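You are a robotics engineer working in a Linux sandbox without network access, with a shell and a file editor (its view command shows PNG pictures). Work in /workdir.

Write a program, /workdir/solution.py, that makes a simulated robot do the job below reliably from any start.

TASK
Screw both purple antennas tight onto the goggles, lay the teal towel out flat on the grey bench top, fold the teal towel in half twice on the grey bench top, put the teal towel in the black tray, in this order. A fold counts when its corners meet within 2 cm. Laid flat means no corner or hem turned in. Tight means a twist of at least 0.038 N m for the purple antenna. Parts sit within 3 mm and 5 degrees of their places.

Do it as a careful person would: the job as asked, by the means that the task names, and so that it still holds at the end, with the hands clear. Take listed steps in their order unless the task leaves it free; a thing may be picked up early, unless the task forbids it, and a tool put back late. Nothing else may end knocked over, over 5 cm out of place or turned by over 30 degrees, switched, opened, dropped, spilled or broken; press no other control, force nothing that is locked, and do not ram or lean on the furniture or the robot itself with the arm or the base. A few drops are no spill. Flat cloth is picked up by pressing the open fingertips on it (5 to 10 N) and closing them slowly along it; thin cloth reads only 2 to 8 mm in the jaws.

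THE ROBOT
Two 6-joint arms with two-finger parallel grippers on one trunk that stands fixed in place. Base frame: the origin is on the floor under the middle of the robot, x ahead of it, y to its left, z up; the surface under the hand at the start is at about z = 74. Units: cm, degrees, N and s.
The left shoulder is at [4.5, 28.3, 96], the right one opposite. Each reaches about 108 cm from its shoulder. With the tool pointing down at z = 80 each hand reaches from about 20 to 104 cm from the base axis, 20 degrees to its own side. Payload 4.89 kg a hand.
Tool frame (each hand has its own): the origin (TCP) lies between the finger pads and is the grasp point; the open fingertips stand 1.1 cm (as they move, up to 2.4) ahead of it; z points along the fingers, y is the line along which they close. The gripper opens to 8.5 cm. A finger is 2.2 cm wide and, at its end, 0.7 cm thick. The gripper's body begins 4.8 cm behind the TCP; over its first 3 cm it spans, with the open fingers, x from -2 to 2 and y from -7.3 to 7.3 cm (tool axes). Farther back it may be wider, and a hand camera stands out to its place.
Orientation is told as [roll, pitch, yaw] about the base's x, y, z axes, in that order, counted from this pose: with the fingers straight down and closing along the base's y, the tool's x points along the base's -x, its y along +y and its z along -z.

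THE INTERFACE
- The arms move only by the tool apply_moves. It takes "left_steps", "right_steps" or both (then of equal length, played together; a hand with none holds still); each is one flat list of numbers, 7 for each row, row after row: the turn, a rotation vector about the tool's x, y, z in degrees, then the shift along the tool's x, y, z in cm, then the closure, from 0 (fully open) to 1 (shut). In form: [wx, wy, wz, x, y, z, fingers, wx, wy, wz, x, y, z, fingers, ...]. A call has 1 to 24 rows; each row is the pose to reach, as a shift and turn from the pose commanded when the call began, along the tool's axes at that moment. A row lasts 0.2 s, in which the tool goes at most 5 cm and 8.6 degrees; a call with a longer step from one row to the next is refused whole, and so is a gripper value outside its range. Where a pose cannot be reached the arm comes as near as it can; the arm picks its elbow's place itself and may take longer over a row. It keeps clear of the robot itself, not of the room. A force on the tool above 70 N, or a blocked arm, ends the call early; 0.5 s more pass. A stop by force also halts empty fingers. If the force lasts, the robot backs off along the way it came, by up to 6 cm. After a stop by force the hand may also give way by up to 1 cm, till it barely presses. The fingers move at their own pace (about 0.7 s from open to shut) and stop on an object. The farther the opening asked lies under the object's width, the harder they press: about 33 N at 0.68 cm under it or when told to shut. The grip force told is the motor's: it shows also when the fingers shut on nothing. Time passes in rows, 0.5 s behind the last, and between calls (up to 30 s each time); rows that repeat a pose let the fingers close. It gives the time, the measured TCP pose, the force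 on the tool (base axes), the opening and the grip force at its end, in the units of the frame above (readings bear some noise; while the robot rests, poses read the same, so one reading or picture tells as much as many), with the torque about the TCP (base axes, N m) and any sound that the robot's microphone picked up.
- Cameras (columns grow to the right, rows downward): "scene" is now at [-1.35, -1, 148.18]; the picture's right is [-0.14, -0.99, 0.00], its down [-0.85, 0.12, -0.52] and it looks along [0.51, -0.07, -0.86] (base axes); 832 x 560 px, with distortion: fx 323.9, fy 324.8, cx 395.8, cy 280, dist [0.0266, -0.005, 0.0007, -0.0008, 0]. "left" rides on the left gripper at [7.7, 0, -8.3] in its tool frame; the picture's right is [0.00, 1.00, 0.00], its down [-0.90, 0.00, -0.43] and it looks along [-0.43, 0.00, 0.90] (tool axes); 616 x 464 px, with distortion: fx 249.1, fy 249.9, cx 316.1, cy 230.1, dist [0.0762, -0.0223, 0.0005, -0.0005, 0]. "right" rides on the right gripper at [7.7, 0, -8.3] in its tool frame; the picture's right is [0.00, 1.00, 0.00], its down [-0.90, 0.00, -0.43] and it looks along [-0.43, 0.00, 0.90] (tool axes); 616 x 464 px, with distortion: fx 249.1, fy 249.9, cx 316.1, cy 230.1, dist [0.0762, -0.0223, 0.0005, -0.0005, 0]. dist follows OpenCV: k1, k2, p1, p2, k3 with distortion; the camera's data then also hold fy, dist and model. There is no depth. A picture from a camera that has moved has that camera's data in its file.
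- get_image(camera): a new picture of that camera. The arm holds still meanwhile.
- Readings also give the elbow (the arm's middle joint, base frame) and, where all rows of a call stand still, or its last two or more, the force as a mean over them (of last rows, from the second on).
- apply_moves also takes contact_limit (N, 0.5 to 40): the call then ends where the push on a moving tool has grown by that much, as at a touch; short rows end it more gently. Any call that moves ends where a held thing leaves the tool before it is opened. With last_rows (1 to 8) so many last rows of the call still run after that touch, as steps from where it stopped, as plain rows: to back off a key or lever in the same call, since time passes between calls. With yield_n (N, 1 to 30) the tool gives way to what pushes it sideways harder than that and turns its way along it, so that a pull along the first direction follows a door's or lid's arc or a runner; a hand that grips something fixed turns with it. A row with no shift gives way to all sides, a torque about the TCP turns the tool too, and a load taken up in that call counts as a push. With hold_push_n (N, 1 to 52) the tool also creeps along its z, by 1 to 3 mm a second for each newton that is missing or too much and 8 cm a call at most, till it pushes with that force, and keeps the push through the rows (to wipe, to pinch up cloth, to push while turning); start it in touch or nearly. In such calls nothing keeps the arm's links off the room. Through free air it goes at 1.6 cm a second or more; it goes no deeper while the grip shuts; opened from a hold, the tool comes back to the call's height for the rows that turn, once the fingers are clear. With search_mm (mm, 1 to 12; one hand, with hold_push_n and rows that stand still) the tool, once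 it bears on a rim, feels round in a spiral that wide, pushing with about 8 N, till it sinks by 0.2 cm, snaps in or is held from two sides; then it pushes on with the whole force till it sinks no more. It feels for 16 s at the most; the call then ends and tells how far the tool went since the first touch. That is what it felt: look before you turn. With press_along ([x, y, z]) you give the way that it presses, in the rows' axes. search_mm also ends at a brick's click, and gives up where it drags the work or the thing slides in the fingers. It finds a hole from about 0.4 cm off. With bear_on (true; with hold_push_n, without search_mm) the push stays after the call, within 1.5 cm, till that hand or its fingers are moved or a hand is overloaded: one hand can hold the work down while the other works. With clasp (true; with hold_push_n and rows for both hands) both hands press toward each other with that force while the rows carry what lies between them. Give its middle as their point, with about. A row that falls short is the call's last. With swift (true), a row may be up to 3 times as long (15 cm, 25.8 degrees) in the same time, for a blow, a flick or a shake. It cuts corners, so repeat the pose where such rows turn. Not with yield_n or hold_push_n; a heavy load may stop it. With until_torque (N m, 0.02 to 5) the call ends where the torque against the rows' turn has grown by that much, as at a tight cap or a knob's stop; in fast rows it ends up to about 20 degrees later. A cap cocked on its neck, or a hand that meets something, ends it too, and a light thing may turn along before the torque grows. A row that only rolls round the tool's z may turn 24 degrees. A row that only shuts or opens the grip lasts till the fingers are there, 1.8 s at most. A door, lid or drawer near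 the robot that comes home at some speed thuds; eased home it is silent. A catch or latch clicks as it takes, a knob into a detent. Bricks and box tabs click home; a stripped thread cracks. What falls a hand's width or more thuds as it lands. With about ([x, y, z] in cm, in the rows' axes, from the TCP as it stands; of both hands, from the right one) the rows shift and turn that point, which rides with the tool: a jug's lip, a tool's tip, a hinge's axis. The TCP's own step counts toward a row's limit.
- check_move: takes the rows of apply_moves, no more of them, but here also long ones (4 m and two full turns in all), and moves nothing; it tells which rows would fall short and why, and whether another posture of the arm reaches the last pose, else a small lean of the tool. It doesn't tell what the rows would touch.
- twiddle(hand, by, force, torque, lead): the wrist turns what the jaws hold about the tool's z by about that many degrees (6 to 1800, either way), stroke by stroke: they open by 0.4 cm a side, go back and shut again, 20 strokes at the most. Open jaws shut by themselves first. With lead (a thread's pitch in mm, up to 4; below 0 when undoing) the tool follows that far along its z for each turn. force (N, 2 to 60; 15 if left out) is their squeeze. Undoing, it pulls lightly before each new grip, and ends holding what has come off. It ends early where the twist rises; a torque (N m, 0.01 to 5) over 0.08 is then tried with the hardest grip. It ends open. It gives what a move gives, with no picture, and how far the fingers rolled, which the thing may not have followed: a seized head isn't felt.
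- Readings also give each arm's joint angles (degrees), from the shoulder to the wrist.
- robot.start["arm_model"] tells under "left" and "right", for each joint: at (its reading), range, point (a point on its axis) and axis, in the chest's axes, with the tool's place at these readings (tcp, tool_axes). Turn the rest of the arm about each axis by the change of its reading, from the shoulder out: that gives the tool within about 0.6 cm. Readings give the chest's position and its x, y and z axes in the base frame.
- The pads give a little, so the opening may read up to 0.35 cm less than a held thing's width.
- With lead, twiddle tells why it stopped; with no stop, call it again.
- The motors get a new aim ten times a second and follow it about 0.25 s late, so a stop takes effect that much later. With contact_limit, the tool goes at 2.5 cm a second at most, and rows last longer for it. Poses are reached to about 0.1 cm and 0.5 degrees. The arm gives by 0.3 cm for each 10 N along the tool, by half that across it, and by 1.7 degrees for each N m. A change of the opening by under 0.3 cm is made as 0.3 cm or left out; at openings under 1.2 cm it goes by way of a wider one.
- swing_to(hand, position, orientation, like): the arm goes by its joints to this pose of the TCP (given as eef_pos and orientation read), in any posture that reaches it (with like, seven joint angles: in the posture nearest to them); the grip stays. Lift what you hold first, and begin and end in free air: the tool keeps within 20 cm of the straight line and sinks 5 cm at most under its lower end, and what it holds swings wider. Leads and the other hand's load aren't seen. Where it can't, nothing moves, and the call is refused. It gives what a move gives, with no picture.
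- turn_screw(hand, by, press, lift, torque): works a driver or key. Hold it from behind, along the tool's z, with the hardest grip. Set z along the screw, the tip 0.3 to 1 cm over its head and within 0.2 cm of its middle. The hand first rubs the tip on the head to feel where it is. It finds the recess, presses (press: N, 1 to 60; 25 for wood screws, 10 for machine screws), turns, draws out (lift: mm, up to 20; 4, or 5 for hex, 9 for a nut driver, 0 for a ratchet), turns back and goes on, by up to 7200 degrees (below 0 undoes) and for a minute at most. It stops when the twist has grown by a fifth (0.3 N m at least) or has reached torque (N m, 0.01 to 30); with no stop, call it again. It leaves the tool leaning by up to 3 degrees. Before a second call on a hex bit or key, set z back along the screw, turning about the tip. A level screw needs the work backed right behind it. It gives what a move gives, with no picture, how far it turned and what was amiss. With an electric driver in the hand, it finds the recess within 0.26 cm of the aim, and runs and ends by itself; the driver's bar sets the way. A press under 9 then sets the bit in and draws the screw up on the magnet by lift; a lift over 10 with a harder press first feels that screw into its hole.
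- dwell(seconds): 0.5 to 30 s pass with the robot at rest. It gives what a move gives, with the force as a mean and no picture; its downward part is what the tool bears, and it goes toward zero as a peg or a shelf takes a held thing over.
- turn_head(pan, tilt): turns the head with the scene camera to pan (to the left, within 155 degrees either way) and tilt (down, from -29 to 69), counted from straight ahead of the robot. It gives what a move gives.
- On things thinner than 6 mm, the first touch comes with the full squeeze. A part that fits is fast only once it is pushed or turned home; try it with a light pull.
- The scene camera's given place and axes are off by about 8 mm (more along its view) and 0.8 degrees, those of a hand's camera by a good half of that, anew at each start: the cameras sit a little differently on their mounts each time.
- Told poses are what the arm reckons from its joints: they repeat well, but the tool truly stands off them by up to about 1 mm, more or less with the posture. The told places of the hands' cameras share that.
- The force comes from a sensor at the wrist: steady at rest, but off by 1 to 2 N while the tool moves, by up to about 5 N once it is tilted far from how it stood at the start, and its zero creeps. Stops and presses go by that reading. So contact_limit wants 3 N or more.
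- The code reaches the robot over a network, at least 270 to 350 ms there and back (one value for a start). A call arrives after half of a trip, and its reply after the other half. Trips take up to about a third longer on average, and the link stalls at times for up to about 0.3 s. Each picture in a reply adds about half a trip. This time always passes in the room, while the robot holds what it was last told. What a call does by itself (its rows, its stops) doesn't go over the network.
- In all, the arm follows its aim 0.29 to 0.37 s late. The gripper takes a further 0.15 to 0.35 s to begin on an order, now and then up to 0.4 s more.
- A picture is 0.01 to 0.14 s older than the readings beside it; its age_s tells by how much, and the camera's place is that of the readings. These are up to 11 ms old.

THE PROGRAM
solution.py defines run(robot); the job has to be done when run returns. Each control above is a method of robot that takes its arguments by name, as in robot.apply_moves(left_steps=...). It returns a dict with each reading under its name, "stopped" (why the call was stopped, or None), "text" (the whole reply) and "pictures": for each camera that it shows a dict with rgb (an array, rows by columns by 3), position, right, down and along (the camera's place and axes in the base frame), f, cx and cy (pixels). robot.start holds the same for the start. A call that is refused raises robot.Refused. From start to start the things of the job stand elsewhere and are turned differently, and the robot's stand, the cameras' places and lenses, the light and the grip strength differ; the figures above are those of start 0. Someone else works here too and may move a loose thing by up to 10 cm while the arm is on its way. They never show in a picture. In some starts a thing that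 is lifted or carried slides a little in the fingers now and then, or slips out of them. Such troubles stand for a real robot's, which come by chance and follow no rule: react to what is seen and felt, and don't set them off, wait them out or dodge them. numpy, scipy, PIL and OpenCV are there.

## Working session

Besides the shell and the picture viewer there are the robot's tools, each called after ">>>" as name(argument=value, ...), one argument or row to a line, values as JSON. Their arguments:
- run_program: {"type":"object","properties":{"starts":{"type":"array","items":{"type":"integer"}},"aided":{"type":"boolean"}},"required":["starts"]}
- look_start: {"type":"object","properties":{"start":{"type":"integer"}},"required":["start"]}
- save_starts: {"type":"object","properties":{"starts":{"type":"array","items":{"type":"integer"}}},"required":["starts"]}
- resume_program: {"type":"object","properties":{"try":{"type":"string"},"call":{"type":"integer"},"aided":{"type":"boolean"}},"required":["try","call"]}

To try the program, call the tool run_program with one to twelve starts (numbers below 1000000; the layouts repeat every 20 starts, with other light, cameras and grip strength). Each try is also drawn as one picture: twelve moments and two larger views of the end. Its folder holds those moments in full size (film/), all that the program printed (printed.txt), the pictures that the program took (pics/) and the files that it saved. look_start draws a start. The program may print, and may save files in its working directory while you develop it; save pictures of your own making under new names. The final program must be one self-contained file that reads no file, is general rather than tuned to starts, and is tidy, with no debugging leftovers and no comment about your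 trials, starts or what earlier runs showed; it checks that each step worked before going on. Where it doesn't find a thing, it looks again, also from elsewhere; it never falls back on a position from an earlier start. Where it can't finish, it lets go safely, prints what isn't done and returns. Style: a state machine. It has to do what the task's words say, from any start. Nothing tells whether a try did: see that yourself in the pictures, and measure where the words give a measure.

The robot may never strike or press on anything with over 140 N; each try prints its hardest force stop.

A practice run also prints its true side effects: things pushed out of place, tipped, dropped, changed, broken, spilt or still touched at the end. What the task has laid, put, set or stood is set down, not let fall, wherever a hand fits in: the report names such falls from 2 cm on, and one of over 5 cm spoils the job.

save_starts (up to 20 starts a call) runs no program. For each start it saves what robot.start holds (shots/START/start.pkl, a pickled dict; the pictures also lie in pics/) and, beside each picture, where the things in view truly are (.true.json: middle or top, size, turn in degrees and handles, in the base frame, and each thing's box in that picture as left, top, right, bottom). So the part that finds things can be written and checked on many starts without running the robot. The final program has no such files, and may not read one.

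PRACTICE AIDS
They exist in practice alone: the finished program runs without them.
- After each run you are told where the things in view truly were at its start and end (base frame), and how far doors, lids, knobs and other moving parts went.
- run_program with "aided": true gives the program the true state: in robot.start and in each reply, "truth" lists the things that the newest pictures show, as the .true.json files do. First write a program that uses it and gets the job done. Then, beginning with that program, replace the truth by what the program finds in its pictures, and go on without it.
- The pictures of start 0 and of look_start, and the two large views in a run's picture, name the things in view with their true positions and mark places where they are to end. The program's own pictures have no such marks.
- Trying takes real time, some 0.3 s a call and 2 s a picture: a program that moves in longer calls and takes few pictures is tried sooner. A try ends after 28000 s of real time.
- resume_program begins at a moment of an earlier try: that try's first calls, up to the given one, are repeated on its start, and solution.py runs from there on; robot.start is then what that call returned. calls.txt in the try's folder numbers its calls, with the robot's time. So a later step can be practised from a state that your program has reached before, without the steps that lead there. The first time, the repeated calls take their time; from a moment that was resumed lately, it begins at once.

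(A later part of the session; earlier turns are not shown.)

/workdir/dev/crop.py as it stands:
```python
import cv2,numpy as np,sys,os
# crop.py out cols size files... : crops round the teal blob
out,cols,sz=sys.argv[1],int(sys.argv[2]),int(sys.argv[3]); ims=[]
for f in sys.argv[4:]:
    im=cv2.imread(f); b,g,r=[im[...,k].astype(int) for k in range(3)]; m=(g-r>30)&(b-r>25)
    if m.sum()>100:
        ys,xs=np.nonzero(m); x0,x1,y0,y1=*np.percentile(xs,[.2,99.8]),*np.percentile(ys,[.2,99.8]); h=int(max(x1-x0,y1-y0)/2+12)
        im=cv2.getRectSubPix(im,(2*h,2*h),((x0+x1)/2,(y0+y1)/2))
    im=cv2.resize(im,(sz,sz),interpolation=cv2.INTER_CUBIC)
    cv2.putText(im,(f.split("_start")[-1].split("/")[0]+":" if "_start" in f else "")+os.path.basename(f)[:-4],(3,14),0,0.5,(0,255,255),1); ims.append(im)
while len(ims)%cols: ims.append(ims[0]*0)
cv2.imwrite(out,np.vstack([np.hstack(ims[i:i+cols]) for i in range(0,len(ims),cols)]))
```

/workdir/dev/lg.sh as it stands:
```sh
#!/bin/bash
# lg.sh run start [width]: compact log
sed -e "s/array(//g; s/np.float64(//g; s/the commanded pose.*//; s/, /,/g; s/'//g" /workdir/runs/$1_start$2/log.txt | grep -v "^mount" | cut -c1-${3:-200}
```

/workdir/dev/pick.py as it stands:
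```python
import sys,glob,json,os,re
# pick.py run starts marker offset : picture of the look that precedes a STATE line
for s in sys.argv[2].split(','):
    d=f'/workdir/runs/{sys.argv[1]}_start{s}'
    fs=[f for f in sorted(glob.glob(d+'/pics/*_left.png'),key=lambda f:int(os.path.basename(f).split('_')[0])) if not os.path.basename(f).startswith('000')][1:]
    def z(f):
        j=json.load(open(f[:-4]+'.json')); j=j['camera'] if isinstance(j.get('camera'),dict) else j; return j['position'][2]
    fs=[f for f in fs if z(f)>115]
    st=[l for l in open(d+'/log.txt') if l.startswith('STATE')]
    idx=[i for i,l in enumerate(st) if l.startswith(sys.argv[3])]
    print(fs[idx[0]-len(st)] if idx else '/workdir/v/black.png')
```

```bash
cd /workdir; for s in 3 10 11 13 15 16 17 9 1 0 7 6; do echo "== $s"; dev/lg.sh 041 $s 150 | awk '/^FOLD1/{p=1} p' | grep -E "^(START|GRIP|  moved|FOLD2|STOWED|NOOK|PUSH|JIG|SETB|STOP)" | sed 's/ F [0-9.]*$//'; done
```

```text
== 3
START C(0.2 -0.4 0.5) D(0.9 -0.1 0.9) B(-27.8 -0.9 1.6) A(-29.4 -0.8 0.3) max 30.3 (0.51,75.9)
GRIP C(-0.7 -0.1 0.5) D(0.3 0.3 0.4) B(-27.8 0.2 4.9) A(-28.2 -0.1 2.6) max 28.5 (0.45,79.7)
  moved -0.6 0.4
FOLD2 C(-0.4 0.1 0.6) D(0.6 0.6 0.6) B(1.5 -0.4 2.1) A(-0.4 0.2 3.7) max 2.0 (0.28,77.8)
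STOWED C(-1.7 1.1 1.9) D(-1.4 1.3 1.8) B(-1.0 0.7 2.3) A(-2.6 2.1 5.6) max 2.1 (0.22,79.9)
NOOK C(-5.0 3.9 1.1) D(-4.5 4.4 1.2) B(-3.0 3.8 1.2) A(-4.2 3.7 4.0) max 2.0 (0.24,79.2)
PUSH0.5 C(-1.8 0.0 1.2) D(-1.3 0.5 1.2) B(-0.1 0.2 1.3) A(-0.9 0.3 5.0) max 1.7 (0.24,79.0)
PUSH2.0 C(-1.6 -0.1 1.0) D(-1.0 0.4 1.0) B(-0.1 0.2 0.9) A(-0.6 -0.9 5.7) max 1.5 (0.22,79.7)
PUSH3.5 C(-0.8 -0.4 0.6) D(-0.5 -0.1 0.9) B(0.3 -0.4 0.6) A(-0.0 -2.1 5.5) max 2.0 (0.21,79.5)
JIG C(-0.8 -0.4 0.7) D(-0.5 -0.0 1.0) B(0.3 -0.4 0.7) A(0.2 -2.2 4.7) max 2.3 (0.22,79.6)
== 10
START C(0.0 -0.2 0.3) D(1.0 -0.1 1.1) B(-28.0 -0.3 0.9) A(-29.7 -0.4 0.3) max 30.7 (0.52,75.9)
GRIP C(-0.4 0.4 0.3) D(0.6 0.8 1.1) B(-28.0 0.7 4.5) A(-28.5 0.3 2.7) max 29.2 (0.45,79.7)
  moved -0.7 0.7
FOLD2 C(-0.4 0.4 0.3) D(0.7 0.8 1.0) B(0.8 0.2 2.0) A(0.7 1.0 3.2) max 1.3 (0.27,77.6)
STOWED C(-1.1 0.9 1.0) D(-1.0 0.9 1.9) B(-0.4 0.3 3.6) A(-0.3 0.7 4.0) max 0.9 (0.23,79.7)
NOOK C(-3.8 4.4 0.8) D(-4.0 4.6 2.4) B(-3.5 3.2 3.4) A(-3.7 2.6 3.7) max 2.0 (0.24,79.2)
PUSH0.5 C(-1.0 1.8 0.7) D(-0.7 2.3 2.4) B(-0.7 1.1 3.9) A(-1.0 0.6 4.3) max 1.7 (0.25,78.6)
PUSH2.0 C(-0.1 0.6 0.7) D(-0.1 0.9 2.2) B(0.0 -0.1 4.1) A(-0.3 -0.5 4.5) max 1.4 (0.24,78.7)
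PUSH3.5 C(0.2 -0.2 0.7) D(0.3 -0.3 1.9) B(0.6 -0.8 4.4) A(0.1 -1.0 4.7) max 0.8 (0.23,79.2)
JIG C(0.2 -0.2 0.7) D(0.2 -0.2 1.9) B(0.6 -0.9 4.3) A(0.1 -1.1 4.6) max 0.9 (0.23,79.2)
== 11
START C(0.1 -0.5 0.4) D(0.5 -0.6 0.9) B(-27.6 -0.3 1.9) A(-29.4 -0.3 0.6) max 29.9 (0.5,75.9)
GRIP C(-1.7 -1.0 0.4) D(-0.9 -0.9 0.8) B(-27.6 1.3 5.3) A(-28.9 -0.0 4.0) max 28.0 (0.44,79.3)
  moved -1.5 -0.3
FOLD2 C(-1.8 -1.0 0.4) D(-0.9 -0.9 0.8) B(-0.4 0.7 1.4) A(-1.3 0.3 3.4) max 2.2 (0.26,77.9)
STOWED C(-0.7 0.2 1.9) D(-0.3 0.4 2.2) B(-0.9 1.3 3.0) A(-1.9 1.5 5.4) max 2.0 (0.21,80.5)
NOOK C(-3.5 3.5 1.2) D(-3.3 3.5 1.8) B(-3.1 4.4 2.6) A(-3.3 3.4 4.2) max 1.0 (0.23,79.4)
PUSH0.5 C(-0.5 0.9 1.3) D(-0.3 0.9 1.8) B(0.0 2.5 3.2) A(-0.7 1.1 3.8) max 1.6 (0.23,78.9)
PUSH2.0 C(-0.1 0.1 0.8) D(0.0 0.1 1.4) B(0.0 2.1 2.5) A(0.1 0.2 3.8) max 2.0 (0.22,79.2)
PUSH3.5 C(0.3 -0.3 0.6) D(0.3 -0.3 1.2) B(0.4 1.4 2.7) A(0.9 -0.3 4.0) max 1.8 (0.2,79.5)
JIG C(0.3 -0.3 0.7) D(0.3 -0.3 1.2) B(0.4 1.4 2.9) A(1.0 -0.4 4.0) max 1.9 (0.21,79.8)
== 13
START C(0.1 -0.3 0.3) D(0.6 -0.1 0.9) B(-28.5 -0.2 1.7) A(-29.6 -0.6 0.4) max 30.2 (0.52,76.1)
GRIP C(-0.7 -0.4 0.3) D(-0.1 -0.1 0.9) B(-28.0 0.7 3.0) A(-29.0 -0.5 3.0) max 28.9 (0.46,78.9)
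  moved -0.8 -0.1
FOLD2 C(-0.6 -0.2 0.3) D(0.1 0.1 0.9) B(2.7 2.1 0.7) A(0.5 1.9 2.4) max 4.0 (0.28,78.4)
STOWED C(-0.2 5.1 0.7) D(-1.2 0.4 0.9) B(-0.5 0.5 2.9) A(-1.8 1.2 4.7) max 4.8 (0.21,79.7)
NOOK C(-2.5 10.4 0.7) D(-4.4 4.7 1.3) B(-2.7 4.5 2.4) A(-4.3 3.9 3.9) max 6.7 (0.23,79.4)
PUSH0.5 C(0.0 8.5 0.7) D(-0.8 1.2 1.1) B(-0.1 1.0 1.0) A(-0.8 0.4 3.6) max 8.1 (0.24,78.5)
PUSH2.0 C(-0.1 8.4 0.7) D(-0.6 0.4 0.7) B(-0.1 0.5 0.7) A(-0.6 0.1 3.6) max 8.3 (0.22,79.4)
PUSH3.5 C(0.3 7.4 0.6) D(-0.2 -0.3 0.6) B(0.3 -0.2 0.6) A(-0.0 -0.3 3.3) max 7.7 (0.2,79.6)
JIG C(0.3 7.3 0.6) D(-0.2 -0.3 0.7) B(0.3 -0.1 0.7) A(-0.0 -0.3 3.2) max 7.6 (0.21,80.0)
== 15
START C(0.4 -0.3 0.3) D(2.2 1.1 1.1) B(-26.7 -0.6 1.5) A(-29.3 -0.5 0.3) max 31.5 (0.51,77.2)
GRIP C(-0.4 -0.3 0.3) D(1.7 1.0 0.7) B(-27.3 1.1 4.3) A(-28.7 -0.3 2.5) max 30.5 (0.43,79.2)
  moved -0.6 -0.0
FOLD2 C(-0.2 -0.0 0.3) D(2.0 1.4 0.8) B(2.6 3.9 1.4) A(0.7 1.0 2.6) max 4.8 (0.27,79.1)
STOWED C(-17.6 6.2 2.3) D(0.6 0.8 1.1) B(-0.1 1.8 1.3) A(-0.6 -0.9 2.2) max 19.0 (0.25,80.4)
NOOK C(-21.2 9.6 2.0) D(-2.8 4.7 0.7) B(-2.4 6.2 0.9) A(-4.2 1.9 0.9) max 19.1 (0.28,80.3)
PUSH0.5 C(-20.0 7.2 0.7) D(-0.2 1.6 0.7) B(-0.4 3.2 0.7) A(-1.3 -0.0 0.7) max 20.5 (0.28,79.4)
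PUSH2.0 C(-19.3 6.5 0.7) D(-0.2 1.2 0.7) B(-0.3 2.7 0.7) A(-0.8 -0.1 0.7) max 19.8 (0.27,79.2)
PUSH3.5 C(-18.4 5.7 0.7) D(0.4 0.5 0.6) B(0.4 1.6 0.6) A(0.4 -0.4 0.8) max 19.8 (0.26,79.0)
JIG C(-18.4 5.7 0.7) D(0.4 0.5 0.7) B(0.3 1.6 0.7) A(0.4 -0.4 0.8) max 19.8 (0.26,79.1)
== 16
== 17
START C(0.1 -0.6 0.3) D(1.1 -0.2 0.6) B(-27.7 -0.9 0.9) A(-29.6 -0.8 0.5) max 30.7 (0.51,76.2)
GRIP C(-0.9 -0.1 0.3) D(0.1 0.2 0.6) B(-28.0 0.1 3.4) A(-28.9 -0.7 2.6) max 29.0 (0.44,79.0)
  moved -1.1 0.4
FOLD2 C(-0.8 -0.1 0.3) D(0.2 0.2 0.6) B(1.7 -0.2 1.1) A(0.8 1.2 3.5) max 2.5 (0.28,77.5)
STOWED C(-12.9 9.6 0.7) D(-1.5 0.6 1.7) B(-0.8 -0.2 4.1) A(-2.5 2.4 5.7) max 15.5 (0.26,80.3)
NOOK C(-15.8 12.7 0.7) D(-3.6 5.2 0.7) B(-2.7 3.2 1.0) A(-2.5 4.0 3.0) max 16.3 (0.29,80.3)
PUSH0.5 C(-14.1 8.6 0.7) D(-1.3 1.4 1.3) B(-0.2 0.1 1.1) A(-0.9 0.1 3.4) max 16.3 (0.3,80.0)
PUSH2.0 C(-13.4 7.4 0.7) D(-0.7 0.9 1.2) B(-0.1 0.1 1.0) A(-0.7 -0.0 2.9) max 15.2 (0.28,79.7)
PUSH3.5 C(-12.9 6.6 0.7) D(-0.4 0.8 1.1) B(-0.1 -0.0 0.9) A(-0.7 -0.0 2.9) max 14.4 (0.27,79.4)
JIG C(-12.8 6.5 0.7) D(-0.4 0.8 1.1) B(-0.1 -0.0 0.9) A(-0.6 -0.0 2.8) max 14.3 (0.27,79.4)
== 9
START C(0.2 -0.2 0.3) D(1.0 0.1 1.1) B(-27.8 -0.1 0.9) A(-29.6 -0.0 0.4) max 30.6 (0.51,75.7)
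GRIP C(-0.6 0.4 0.3) D(0.4 0.8 0.8) B(-27.8 1.0 3.6) A(-28.7 0.1 3.1) max 29.1 (0.44,78.9)
  moved -0.7 0.6
FOLD2 C(-0.6 0.4 0.3) D(0.5 0.8 0.7) B(3.0 2.0 0.8) A(2.5 2.8 2.1) max 3.9 (0.28,77.5)
STOWED C(-1.4 1.0 1.0) D(-1.7 1.1 2.0) B(-0.0 0.6 3.5) A(-0.8 1.0 4.5) max 1.7 (0.21,79.7)
NOOK C(-3.7 5.4 0.7) D(-5.9 3.0 0.7) B(-3.4 3.2 1.4) A(-3.9 2.6 2.2) max 3.3 (0.24,79.0)
PUSH0.5 C(-0.3 3.0 0.7) D(-1.6 0.2 1.5) B(-0.1 0.5 1.6) A(0.1 0.2 3.8) max 3.1 (0.23,78.5)
PUSH2.0 C(-0.2 3.1 0.6) D(-0.6 -0.0 1.3) B(-0.0 0.1 1.3) A(0.4 0.1 3.9) max 3.2 (0.22,79.0)
PUSH3.5 C(0.5 2.1 0.6) D(0.1 -0.6 0.9) B(0.6 -0.5 0.9) A(1.1 -0.7 4.0) max 2.9 (0.21,79.1)
JIG C(0.5 2.0 0.7) D(-0.1 -0.5 1.1) B(0.6 -0.5 1.0) A(0.9 -0.7 3.8) max 2.8 (0.22,79.5)
== 1
START C(0.2 -0.4 0.7) D(1.4 0.1 1.4) B(-27.3 -0.6 1.0) A(-29.2 -0.5 0.3) max 30.6 (0.52,75.7)
GRIP C(-0.4 -0.1 0.6) D(0.8 0.4 1.1) B(-27.5 0.5 3.4) A(-28.4 -0.4 2.5) max 29.2 (0.45,79.2)
  moved -0.7 0.3
FOLD2 C(-0.3 0.2 0.6) D(0.8 0.8 1.3) B(0.7 0.2 2.3) A(-0.4 -0.7 2.7) max 1.9 (0.27,78.3)
STOWED C(-18.8 9.7 3.9) D(-0.4 0.4 2.3) B(-0.2 0.9 2.6) A(-1.0 0.4 3.9) max 20.6 (0.25,80.0)
NOOK C(-21.7 13.7 3.9) D(-2.5 5.0 1.5) B(-2.3 4.8 2.1) A(-4.1 3.3 2.6) max 21.4 (0.27,79.9)
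PUSH0.5 C(-20.2 10.0 2.3) D(-0.3 0.4 1.3) B(-0.1 0.3 1.8) A(-0.8 0.1 2.3) max 22.3 (0.28,79.6)
PUSH2.0 C(-19.8 9.5 0.7) D(-0.3 0.1 0.8) B(-0.1 0.1 1.5) A(-0.5 0.0 2.1) max 21.8 (0.27,78.9)
PUSH3.5 C(-19.2 8.8 0.7) D(0.1 -0.2 0.6) B(0.3 -0.2 1.3) A(-0.1 -0.3 1.9) max 21.5 (0.26,78.9)
JIG C(-19.2 8.8 0.7) D(0.1 -0.2 0.7) B(0.2 -0.1 1.4) A(-0.2 -0.2 2.0) max 21.4 (0.27,79.0)
== 0
START C(0.3 -0.1 0.3) D(0.9 -0.1 1.8) B(-27.5 -0.5 1.2) A(-29.5 -0.3 0.3) max 30.4 (0.52,75.8)
GRIP C(-0.4 0.3 0.3) D(0.6 0.6 1.1) B(-27.2 1.4 4.8) A(-28.1 0.5 4.0) max 28.7 (0.44,79.9)
  moved -0.2 0.5
FOLD2 C(-0.3 0.3 0.3) D(0.7 0.6 1.1) B(-4.9 4.5 2.1) A(-0.8 1.7 2.5) max 6.9 (0.25,80.5)
STOWED C(-21.3 7.0 0.6) D(0.1 0.7 3.5) B(-8.2 4.9 4.1) A(-2.6 2.0 4.3) max 22.3 (0.27,80.8)
NOOK C(-25.2 9.4 0.6) D(-3.4 2.9 2.1) B(-12.9 6.8 3.6) A(-7.6 3.3 4.2) max 22.8 (0.29,80.7)
PUSH0.5 C(-24.3 4.7 3.5) D(-0.4 2.4 1.0) B(-9.7 5.6 2.2) A(-3.8 1.6 1.7) max 24.0 (0.31,80.7)
PUSH2.0 C(-24.3 4.7 3.5) D(-0.4 2.4 0.9) B(-9.9 5.5 2.7) A(-3.8 1.7 1.7) max 24.0 (0.31,80.6)
PUSH3.5 C(-24.3 4.7 3.5) D(-0.4 2.4 0.9) B(-9.9 5.4 2.8) A(-3.8 1.7 1.7) max 24.0 (0.31,80.6)
JIG C(-24.3 4.7 3.5) D(-0.4 2.4 0.9) B(-9.9 5.4 2.8) A(-3.8 1.7 1.7) max 24.0 (0.31,80.6)
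== 7
START C(0.1 -0.5 0.3) D(0.9 0.0 0.9) B(-27.7 -1.4 0.9) A(-29.4 -0.8 0.3) max 30.3 (0.51,76.1)
GRIP C(-0.6 0.1 0.3) D(0.1 0.5 0.6) B(-28.0 -0.0 4.5) A(-28.6 -0.7 2.2) max 28.7 (0.44,79.0)
  moved -0.8 0.5
FOLD2 C(-0.6 0.1 0.3) D(0.2 0.5 0.7) B(1.6 -0.7 1.0) A(1.3 0.3 2.7) max 2.3 (0.28,77.5)
STOWED C(-2.0 2.0 1.2) D(-2.1 2.5 2.4) B(-1.5 0.5 4.3) A(-1.4 1.8 4.6) max 2.1 (0.22,79.6)
NOOK C(-5.9 4.3 0.7) D(-5.2 4.8 2.1) B(-3.2 3.4 3.1) A(-3.8 3.4 3.7) max 2.8 (0.24,78.8)
PUSH0.5 C(-2.4 1.5 0.7) D(-1.7 2.0 2.1) B(-0.1 0.5 3.3) A(-0.7 0.4 3.7) max 2.5 (0.25,78.3)
PUSH2.0 C(-1.3 0.5 0.8) D(-0.9 1.0 2.0) B(-0.1 0.1 3.3) A(-0.2 -0.4 3.8) max 1.6 (0.24,78.6)
PUSH3.5 C(-0.2 -0.0 0.7) D(-0.7 0.4 2.0) B(0.1 -0.1 3.3) A(0.3 -0.4 3.8) max 1.3 (0.22,78.7)
JIG C(-0.5 0.1 0.7) D(-0.8 0.5 2.0) B(0.1 -0.1 3.3) A(0.3 -0.4 3.9) max 1.4 (0.23,78.8)
== 6
START C(-0.6 1.1 0.3) D(1.1 -0.4 3.5) B(-26.3 -0.4 1.7) A(-28.6 -0.4 0.3) max 29.7 (0.51,77.5)
GRIP C(-1.0 1.2 0.2) D(1.0 0.1 3.5) B(-26.3 1.2 4.8) A(-27.5 -0.2 2.5) max 28.5 (0.44,79.4)
  moved -0.4 0.2
FOLD2 C(-1.0 1.2 0.2) D(0.6 -0.2 2.4) B(3.4 2.8 0.3) A(1.3 0.0 2.9) max 4.7 (0.29,77.6)
STOWED C(-15.5 8.6 1.1) D(-0.4 0.9 2.1) B(-3.6 1.1 0.6) A(-0.6 -0.0 3.1) max 17.2 (0.26,79.6)
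NOOK C(-18.3 13.0 1.1) D(-3.4 5.5 1.7) B(-6.7 5.7 0.7) A(-3.1 4.0 2.0) max 17.7 (0.27,79.5)
PUSH0.5 C(-15.8 8.7 0.9) D(-0.5 1.2 2.0) B(-3.8 1.3 0.7) A(-0.1 0.1 1.7) max 17.9 (0.28,80.3)
PUSH2.0 C(-14.8 7.5 0.8) D(0.0 1.0 1.8) B(-3.1 0.3 0.7) A(0.0 0.1 1.3) max 16.5 (0.28,79.6)
PUSH3.5 C(-13.9 6.5 0.7) D(0.0 1.2 1.5) B(-2.1 0.0 0.7) A(-0.2 0.0 1.1) max 15.2 (0.26,79.4)
JIG C(-13.9 6.5 0.7) D(0.0 1.3 1.5) B(-2.1 0.0 0.7) A(-0.2 0.0 1.1) max 15.2 (0.27,79.3)
```

```bash
cd /workdir; for s in 3 10 11 7 9 13 17 1 15; do echo "== $s"; dev/lg.sh 041 $s 150 | awk '/^FOLD2/{p=1} p' | grep -E "^(FOLD2|PQ|  press|SGRIP|STOWED)" | head -8 | sed 's/ F [0-9.]*$//' | awk '/^STOWED/{print; exit} {print}'; done
```

```text
== 3
FOLD2 C(-0.4 0.1 0.6) D(0.6 0.6 0.6) B(1.5 -0.4 2.1) A(-0.4 0.2 3.7) max 2.0 (0.28,77.8)
  press [0.00 0.9]
  press [-0.28 5.1]
PQ right 0 4 {right: 3.3} ang 90 w 0.76 along -0.7 lat -0.2 z -1.2 t 342.1
SGRIP C(-0.1 1.0 3.3) D(0.6 1.0 3.0) B(1.3 0.3 3.6) A(0.1 1.1 6.1) max 1.6 (0.23,81.2)
STOWED C(-1.7 1.1 1.9) D(-1.4 1.3 1.8) B(-1.0 0.7 2.3) A(-2.6 2.1 5.6) max 2.1 (0.22,79.9)
== 10
FOLD2 C(-0.4 0.4 0.3) D(0.7 0.8 1.0) B(0.8 0.2 2.0) A(0.7 1.0 3.2) max 1.3 (0.27,77.6)
  press [0.00 3.0]
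  press [-0.17 3.8]
  press [-0.31 4.8]
PQ right 0 4 {right: 3.3} ang 90 w 1.04 along -2.2 lat 0.1 z -1.2 t 234.0
SGRIP C(0.2 1.8 2.4) D(0.6 1.3 3.5) B(1.5 1.0 5.0) A(0.9 1.1 5.6) max 1.5 (0.23,80.8)
STOWED C(-1.1 0.9 1.0) D(-1.0 0.9 1.9) B(-0.4 0.3 3.6) A(-0.3 0.7 4.0) max 0.9 (0.23,79.7)
== 11
FOLD2 C(-1.8 -1.0 0.4) D(-0.9 -0.9 0.8) B(-0.4 0.7 1.4) A(-1.3 0.3 3.4) max 2.2 (0.26,77.9)
  press [0.00 6.1]
PQ right 0 4 {right: 3.3} ang 90 w 1.13 along -2.1 lat 0.4 z -0.5 t 308.8
SGRIP C(-1.2 0.1 4.0) D(-0.4 0.5 3.7) B(-0.9 0.9 4.5) A(-1.7 0.5 6.7) max 1.3 (0.22,81.7)
STOWED C(-0.7 0.2 1.9) D(-0.3 0.4 2.2) B(-0.9 1.3 3.0) A(-1.9 1.5 5.4) max 2.0 (0.21,80.5)
== 7
FOLD2 C(-0.6 0.1 0.3) D(0.2 0.5 0.7) B(1.6 -0.7 1.0) A(1.3 0.3 2.7) max 2.3 (0.28,77.5)
  press [0.00 3.5]
  press [-0.15 4.7]
  press [-0.24 5.1]
PQ right 0 4 {right: 3.9} ang 90 w 1.25 along -1.2 lat -0.2 z -1.1 t 261.7
SGRIP C(-0.2 1.1 3.6) D(0.2 1.2 3.9) B(1.0 -0.7 5.9) A(1.1 0.5 6.0) max 2.1 (0.23,81.0)
STOWED C(-2.0 2.0 1.2) D(-2.1 2.5 2.4) B(-1.5 0.5 4.3) A(-1.4 1.8 4.6) max 2.1 (0.22,79.6)
== 9
FOLD2 C(-0.6 0.4 0.3) D(0.5 0.8 0.7) B(3.0 2.0 0.8) A(2.5 2.8 2.1) max 3.9 (0.28,77.5)
  press [0.00 9.1]
PQ right 0 4 {right: 3.3} ang 90 w 1.16 along -1.8 lat -0.3 z -1.6 t 223.7
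SGRIP C(0.9 2.3 2.9) D(0.8 2.1 3.4) B(2.7 2.0 5.0) A(1.7 2.1 6.2) max 1.9 (0.22,80.8)
STOWED C(-1.4 1.0 1.0) D(-1.7 1.1 2.0) B(-0.0 0.6 3.5) A(-0.8 1.0 4.5) max 1.7 (0.21,79.7)
== 13
FOLD2 C(-0.6 -0.2 0.3) D(0.1 0.1 0.9) B(2.7 2.1 0.7) A(0.5 1.9 2.4) max 4.0 (0.28,78.4)
  press [0.00 10.8]
  press [0.22 8.3]
PQ right 0 4 {right: 3.9} ang 90 w 1.20 along -2.1 lat -0.5 z 1.1 t 235.4
SGRIP C(1.2 1.8 0.9) D(1.3 1.4 3.1) B(2.0 1.7 5.0) A(0.1 2.2 6.4) max 2.0 (0.22,81.1)
STOWED C(-0.2 5.1 0.7) D(-1.2 0.4 0.9) B(-0.5 0.5 2.9) A(-1.8 1.2 4.7) max 4.8 (0.21,79.7)
== 17
FOLD2 C(-0.8 -0.1 0.3) D(0.2 0.2 0.6) B(1.7 -0.2 1.1) A(0.8 1.2 3.5) max 2.5 (0.28,77.5)
  press [0.00 2.9]
  press [-0.18 5.0]
PQ right 0 4 {right: 3.3} ang 90 w 0.84 along -1.9 lat -0.4 z -1.4 t 227.0
SGRIP C(0.3 1.1 2.4) D(0.5 0.5 3.5) B(1.1 -0.1 6.1) A(-0.7 1.9 7.6) max 2.7 (0.24,81.6)
STOWED C(-12.9 9.6 0.7) D(-1.5 0.6 1.7) B(-0.8 -0.2 4.1) A(-2.5 2.4 5.7) max 15.5 (0.26,80.3)
== 1
FOLD2 C(-0.3 0.2 0.6) D(0.8 0.8 1.3) B(0.7 0.2 2.3) A(-0.4 -0.7 2.7) max 1.9 (0.27,78.3)
  press [0.00 7.2]
PQ right 0 4 {right: 3.3} ang 90 w 1.41 along -2.9 lat 0.6 z -0.2 t 312.6
SGRIP C(-1.2 -0.4 2.9) D(0.3 -0.1 4.2) B(0.5 0.1 4.7) A(-0.4 -0.9 4.9) max 1.8 (0.23,80.9)
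STOWED C(-18.8 9.7 3.9) D(-0.4 0.4 2.3) B(-0.2 0.9 2.6) A(-1.0 0.4 3.9) max 20.6 (0.25,80.0)
== 15
FOLD2 C(-0.2 -0.0 0.3) D(2.0 1.4 0.8) B(2.6 3.9 1.4) A(0.7 1.0 2.6) max 4.8 (0.27,79.1)
  press [0.00 15.8]
  press [0.47 11.2]
  press [0.70 8.8]
PQ right 0 4 {right: 3.9} ang 90 w 1.04 along -3.8 lat -0.7 z -1.6 t 265.3
SGRIP C(1.3 1.5 1.5) D(1.9 1.3 3.8) B(2.1 3.5 3.1) A(0.7 1.0 3.8) max 2.9 (0.23,80.5)
STOWED C(-17.6 6.2 2.3) D(0.6 0.8 1.1) B(-0.1 1.8 1.3) A(-0.6 -0.9 2.2) max 19.0 (0.25,80.4)
```

```bash
cd /workdir; python3 dev/crop.py v/a.png 4 380 $(python3 dev/pick.py 041 3,10,11,7,9,13,17,1 "STATE 2") $(for s in 3 10 11 9; do ls runs/041_start$s/pics/*_right.png | tail -1; done)
```

```text
(no output)
```

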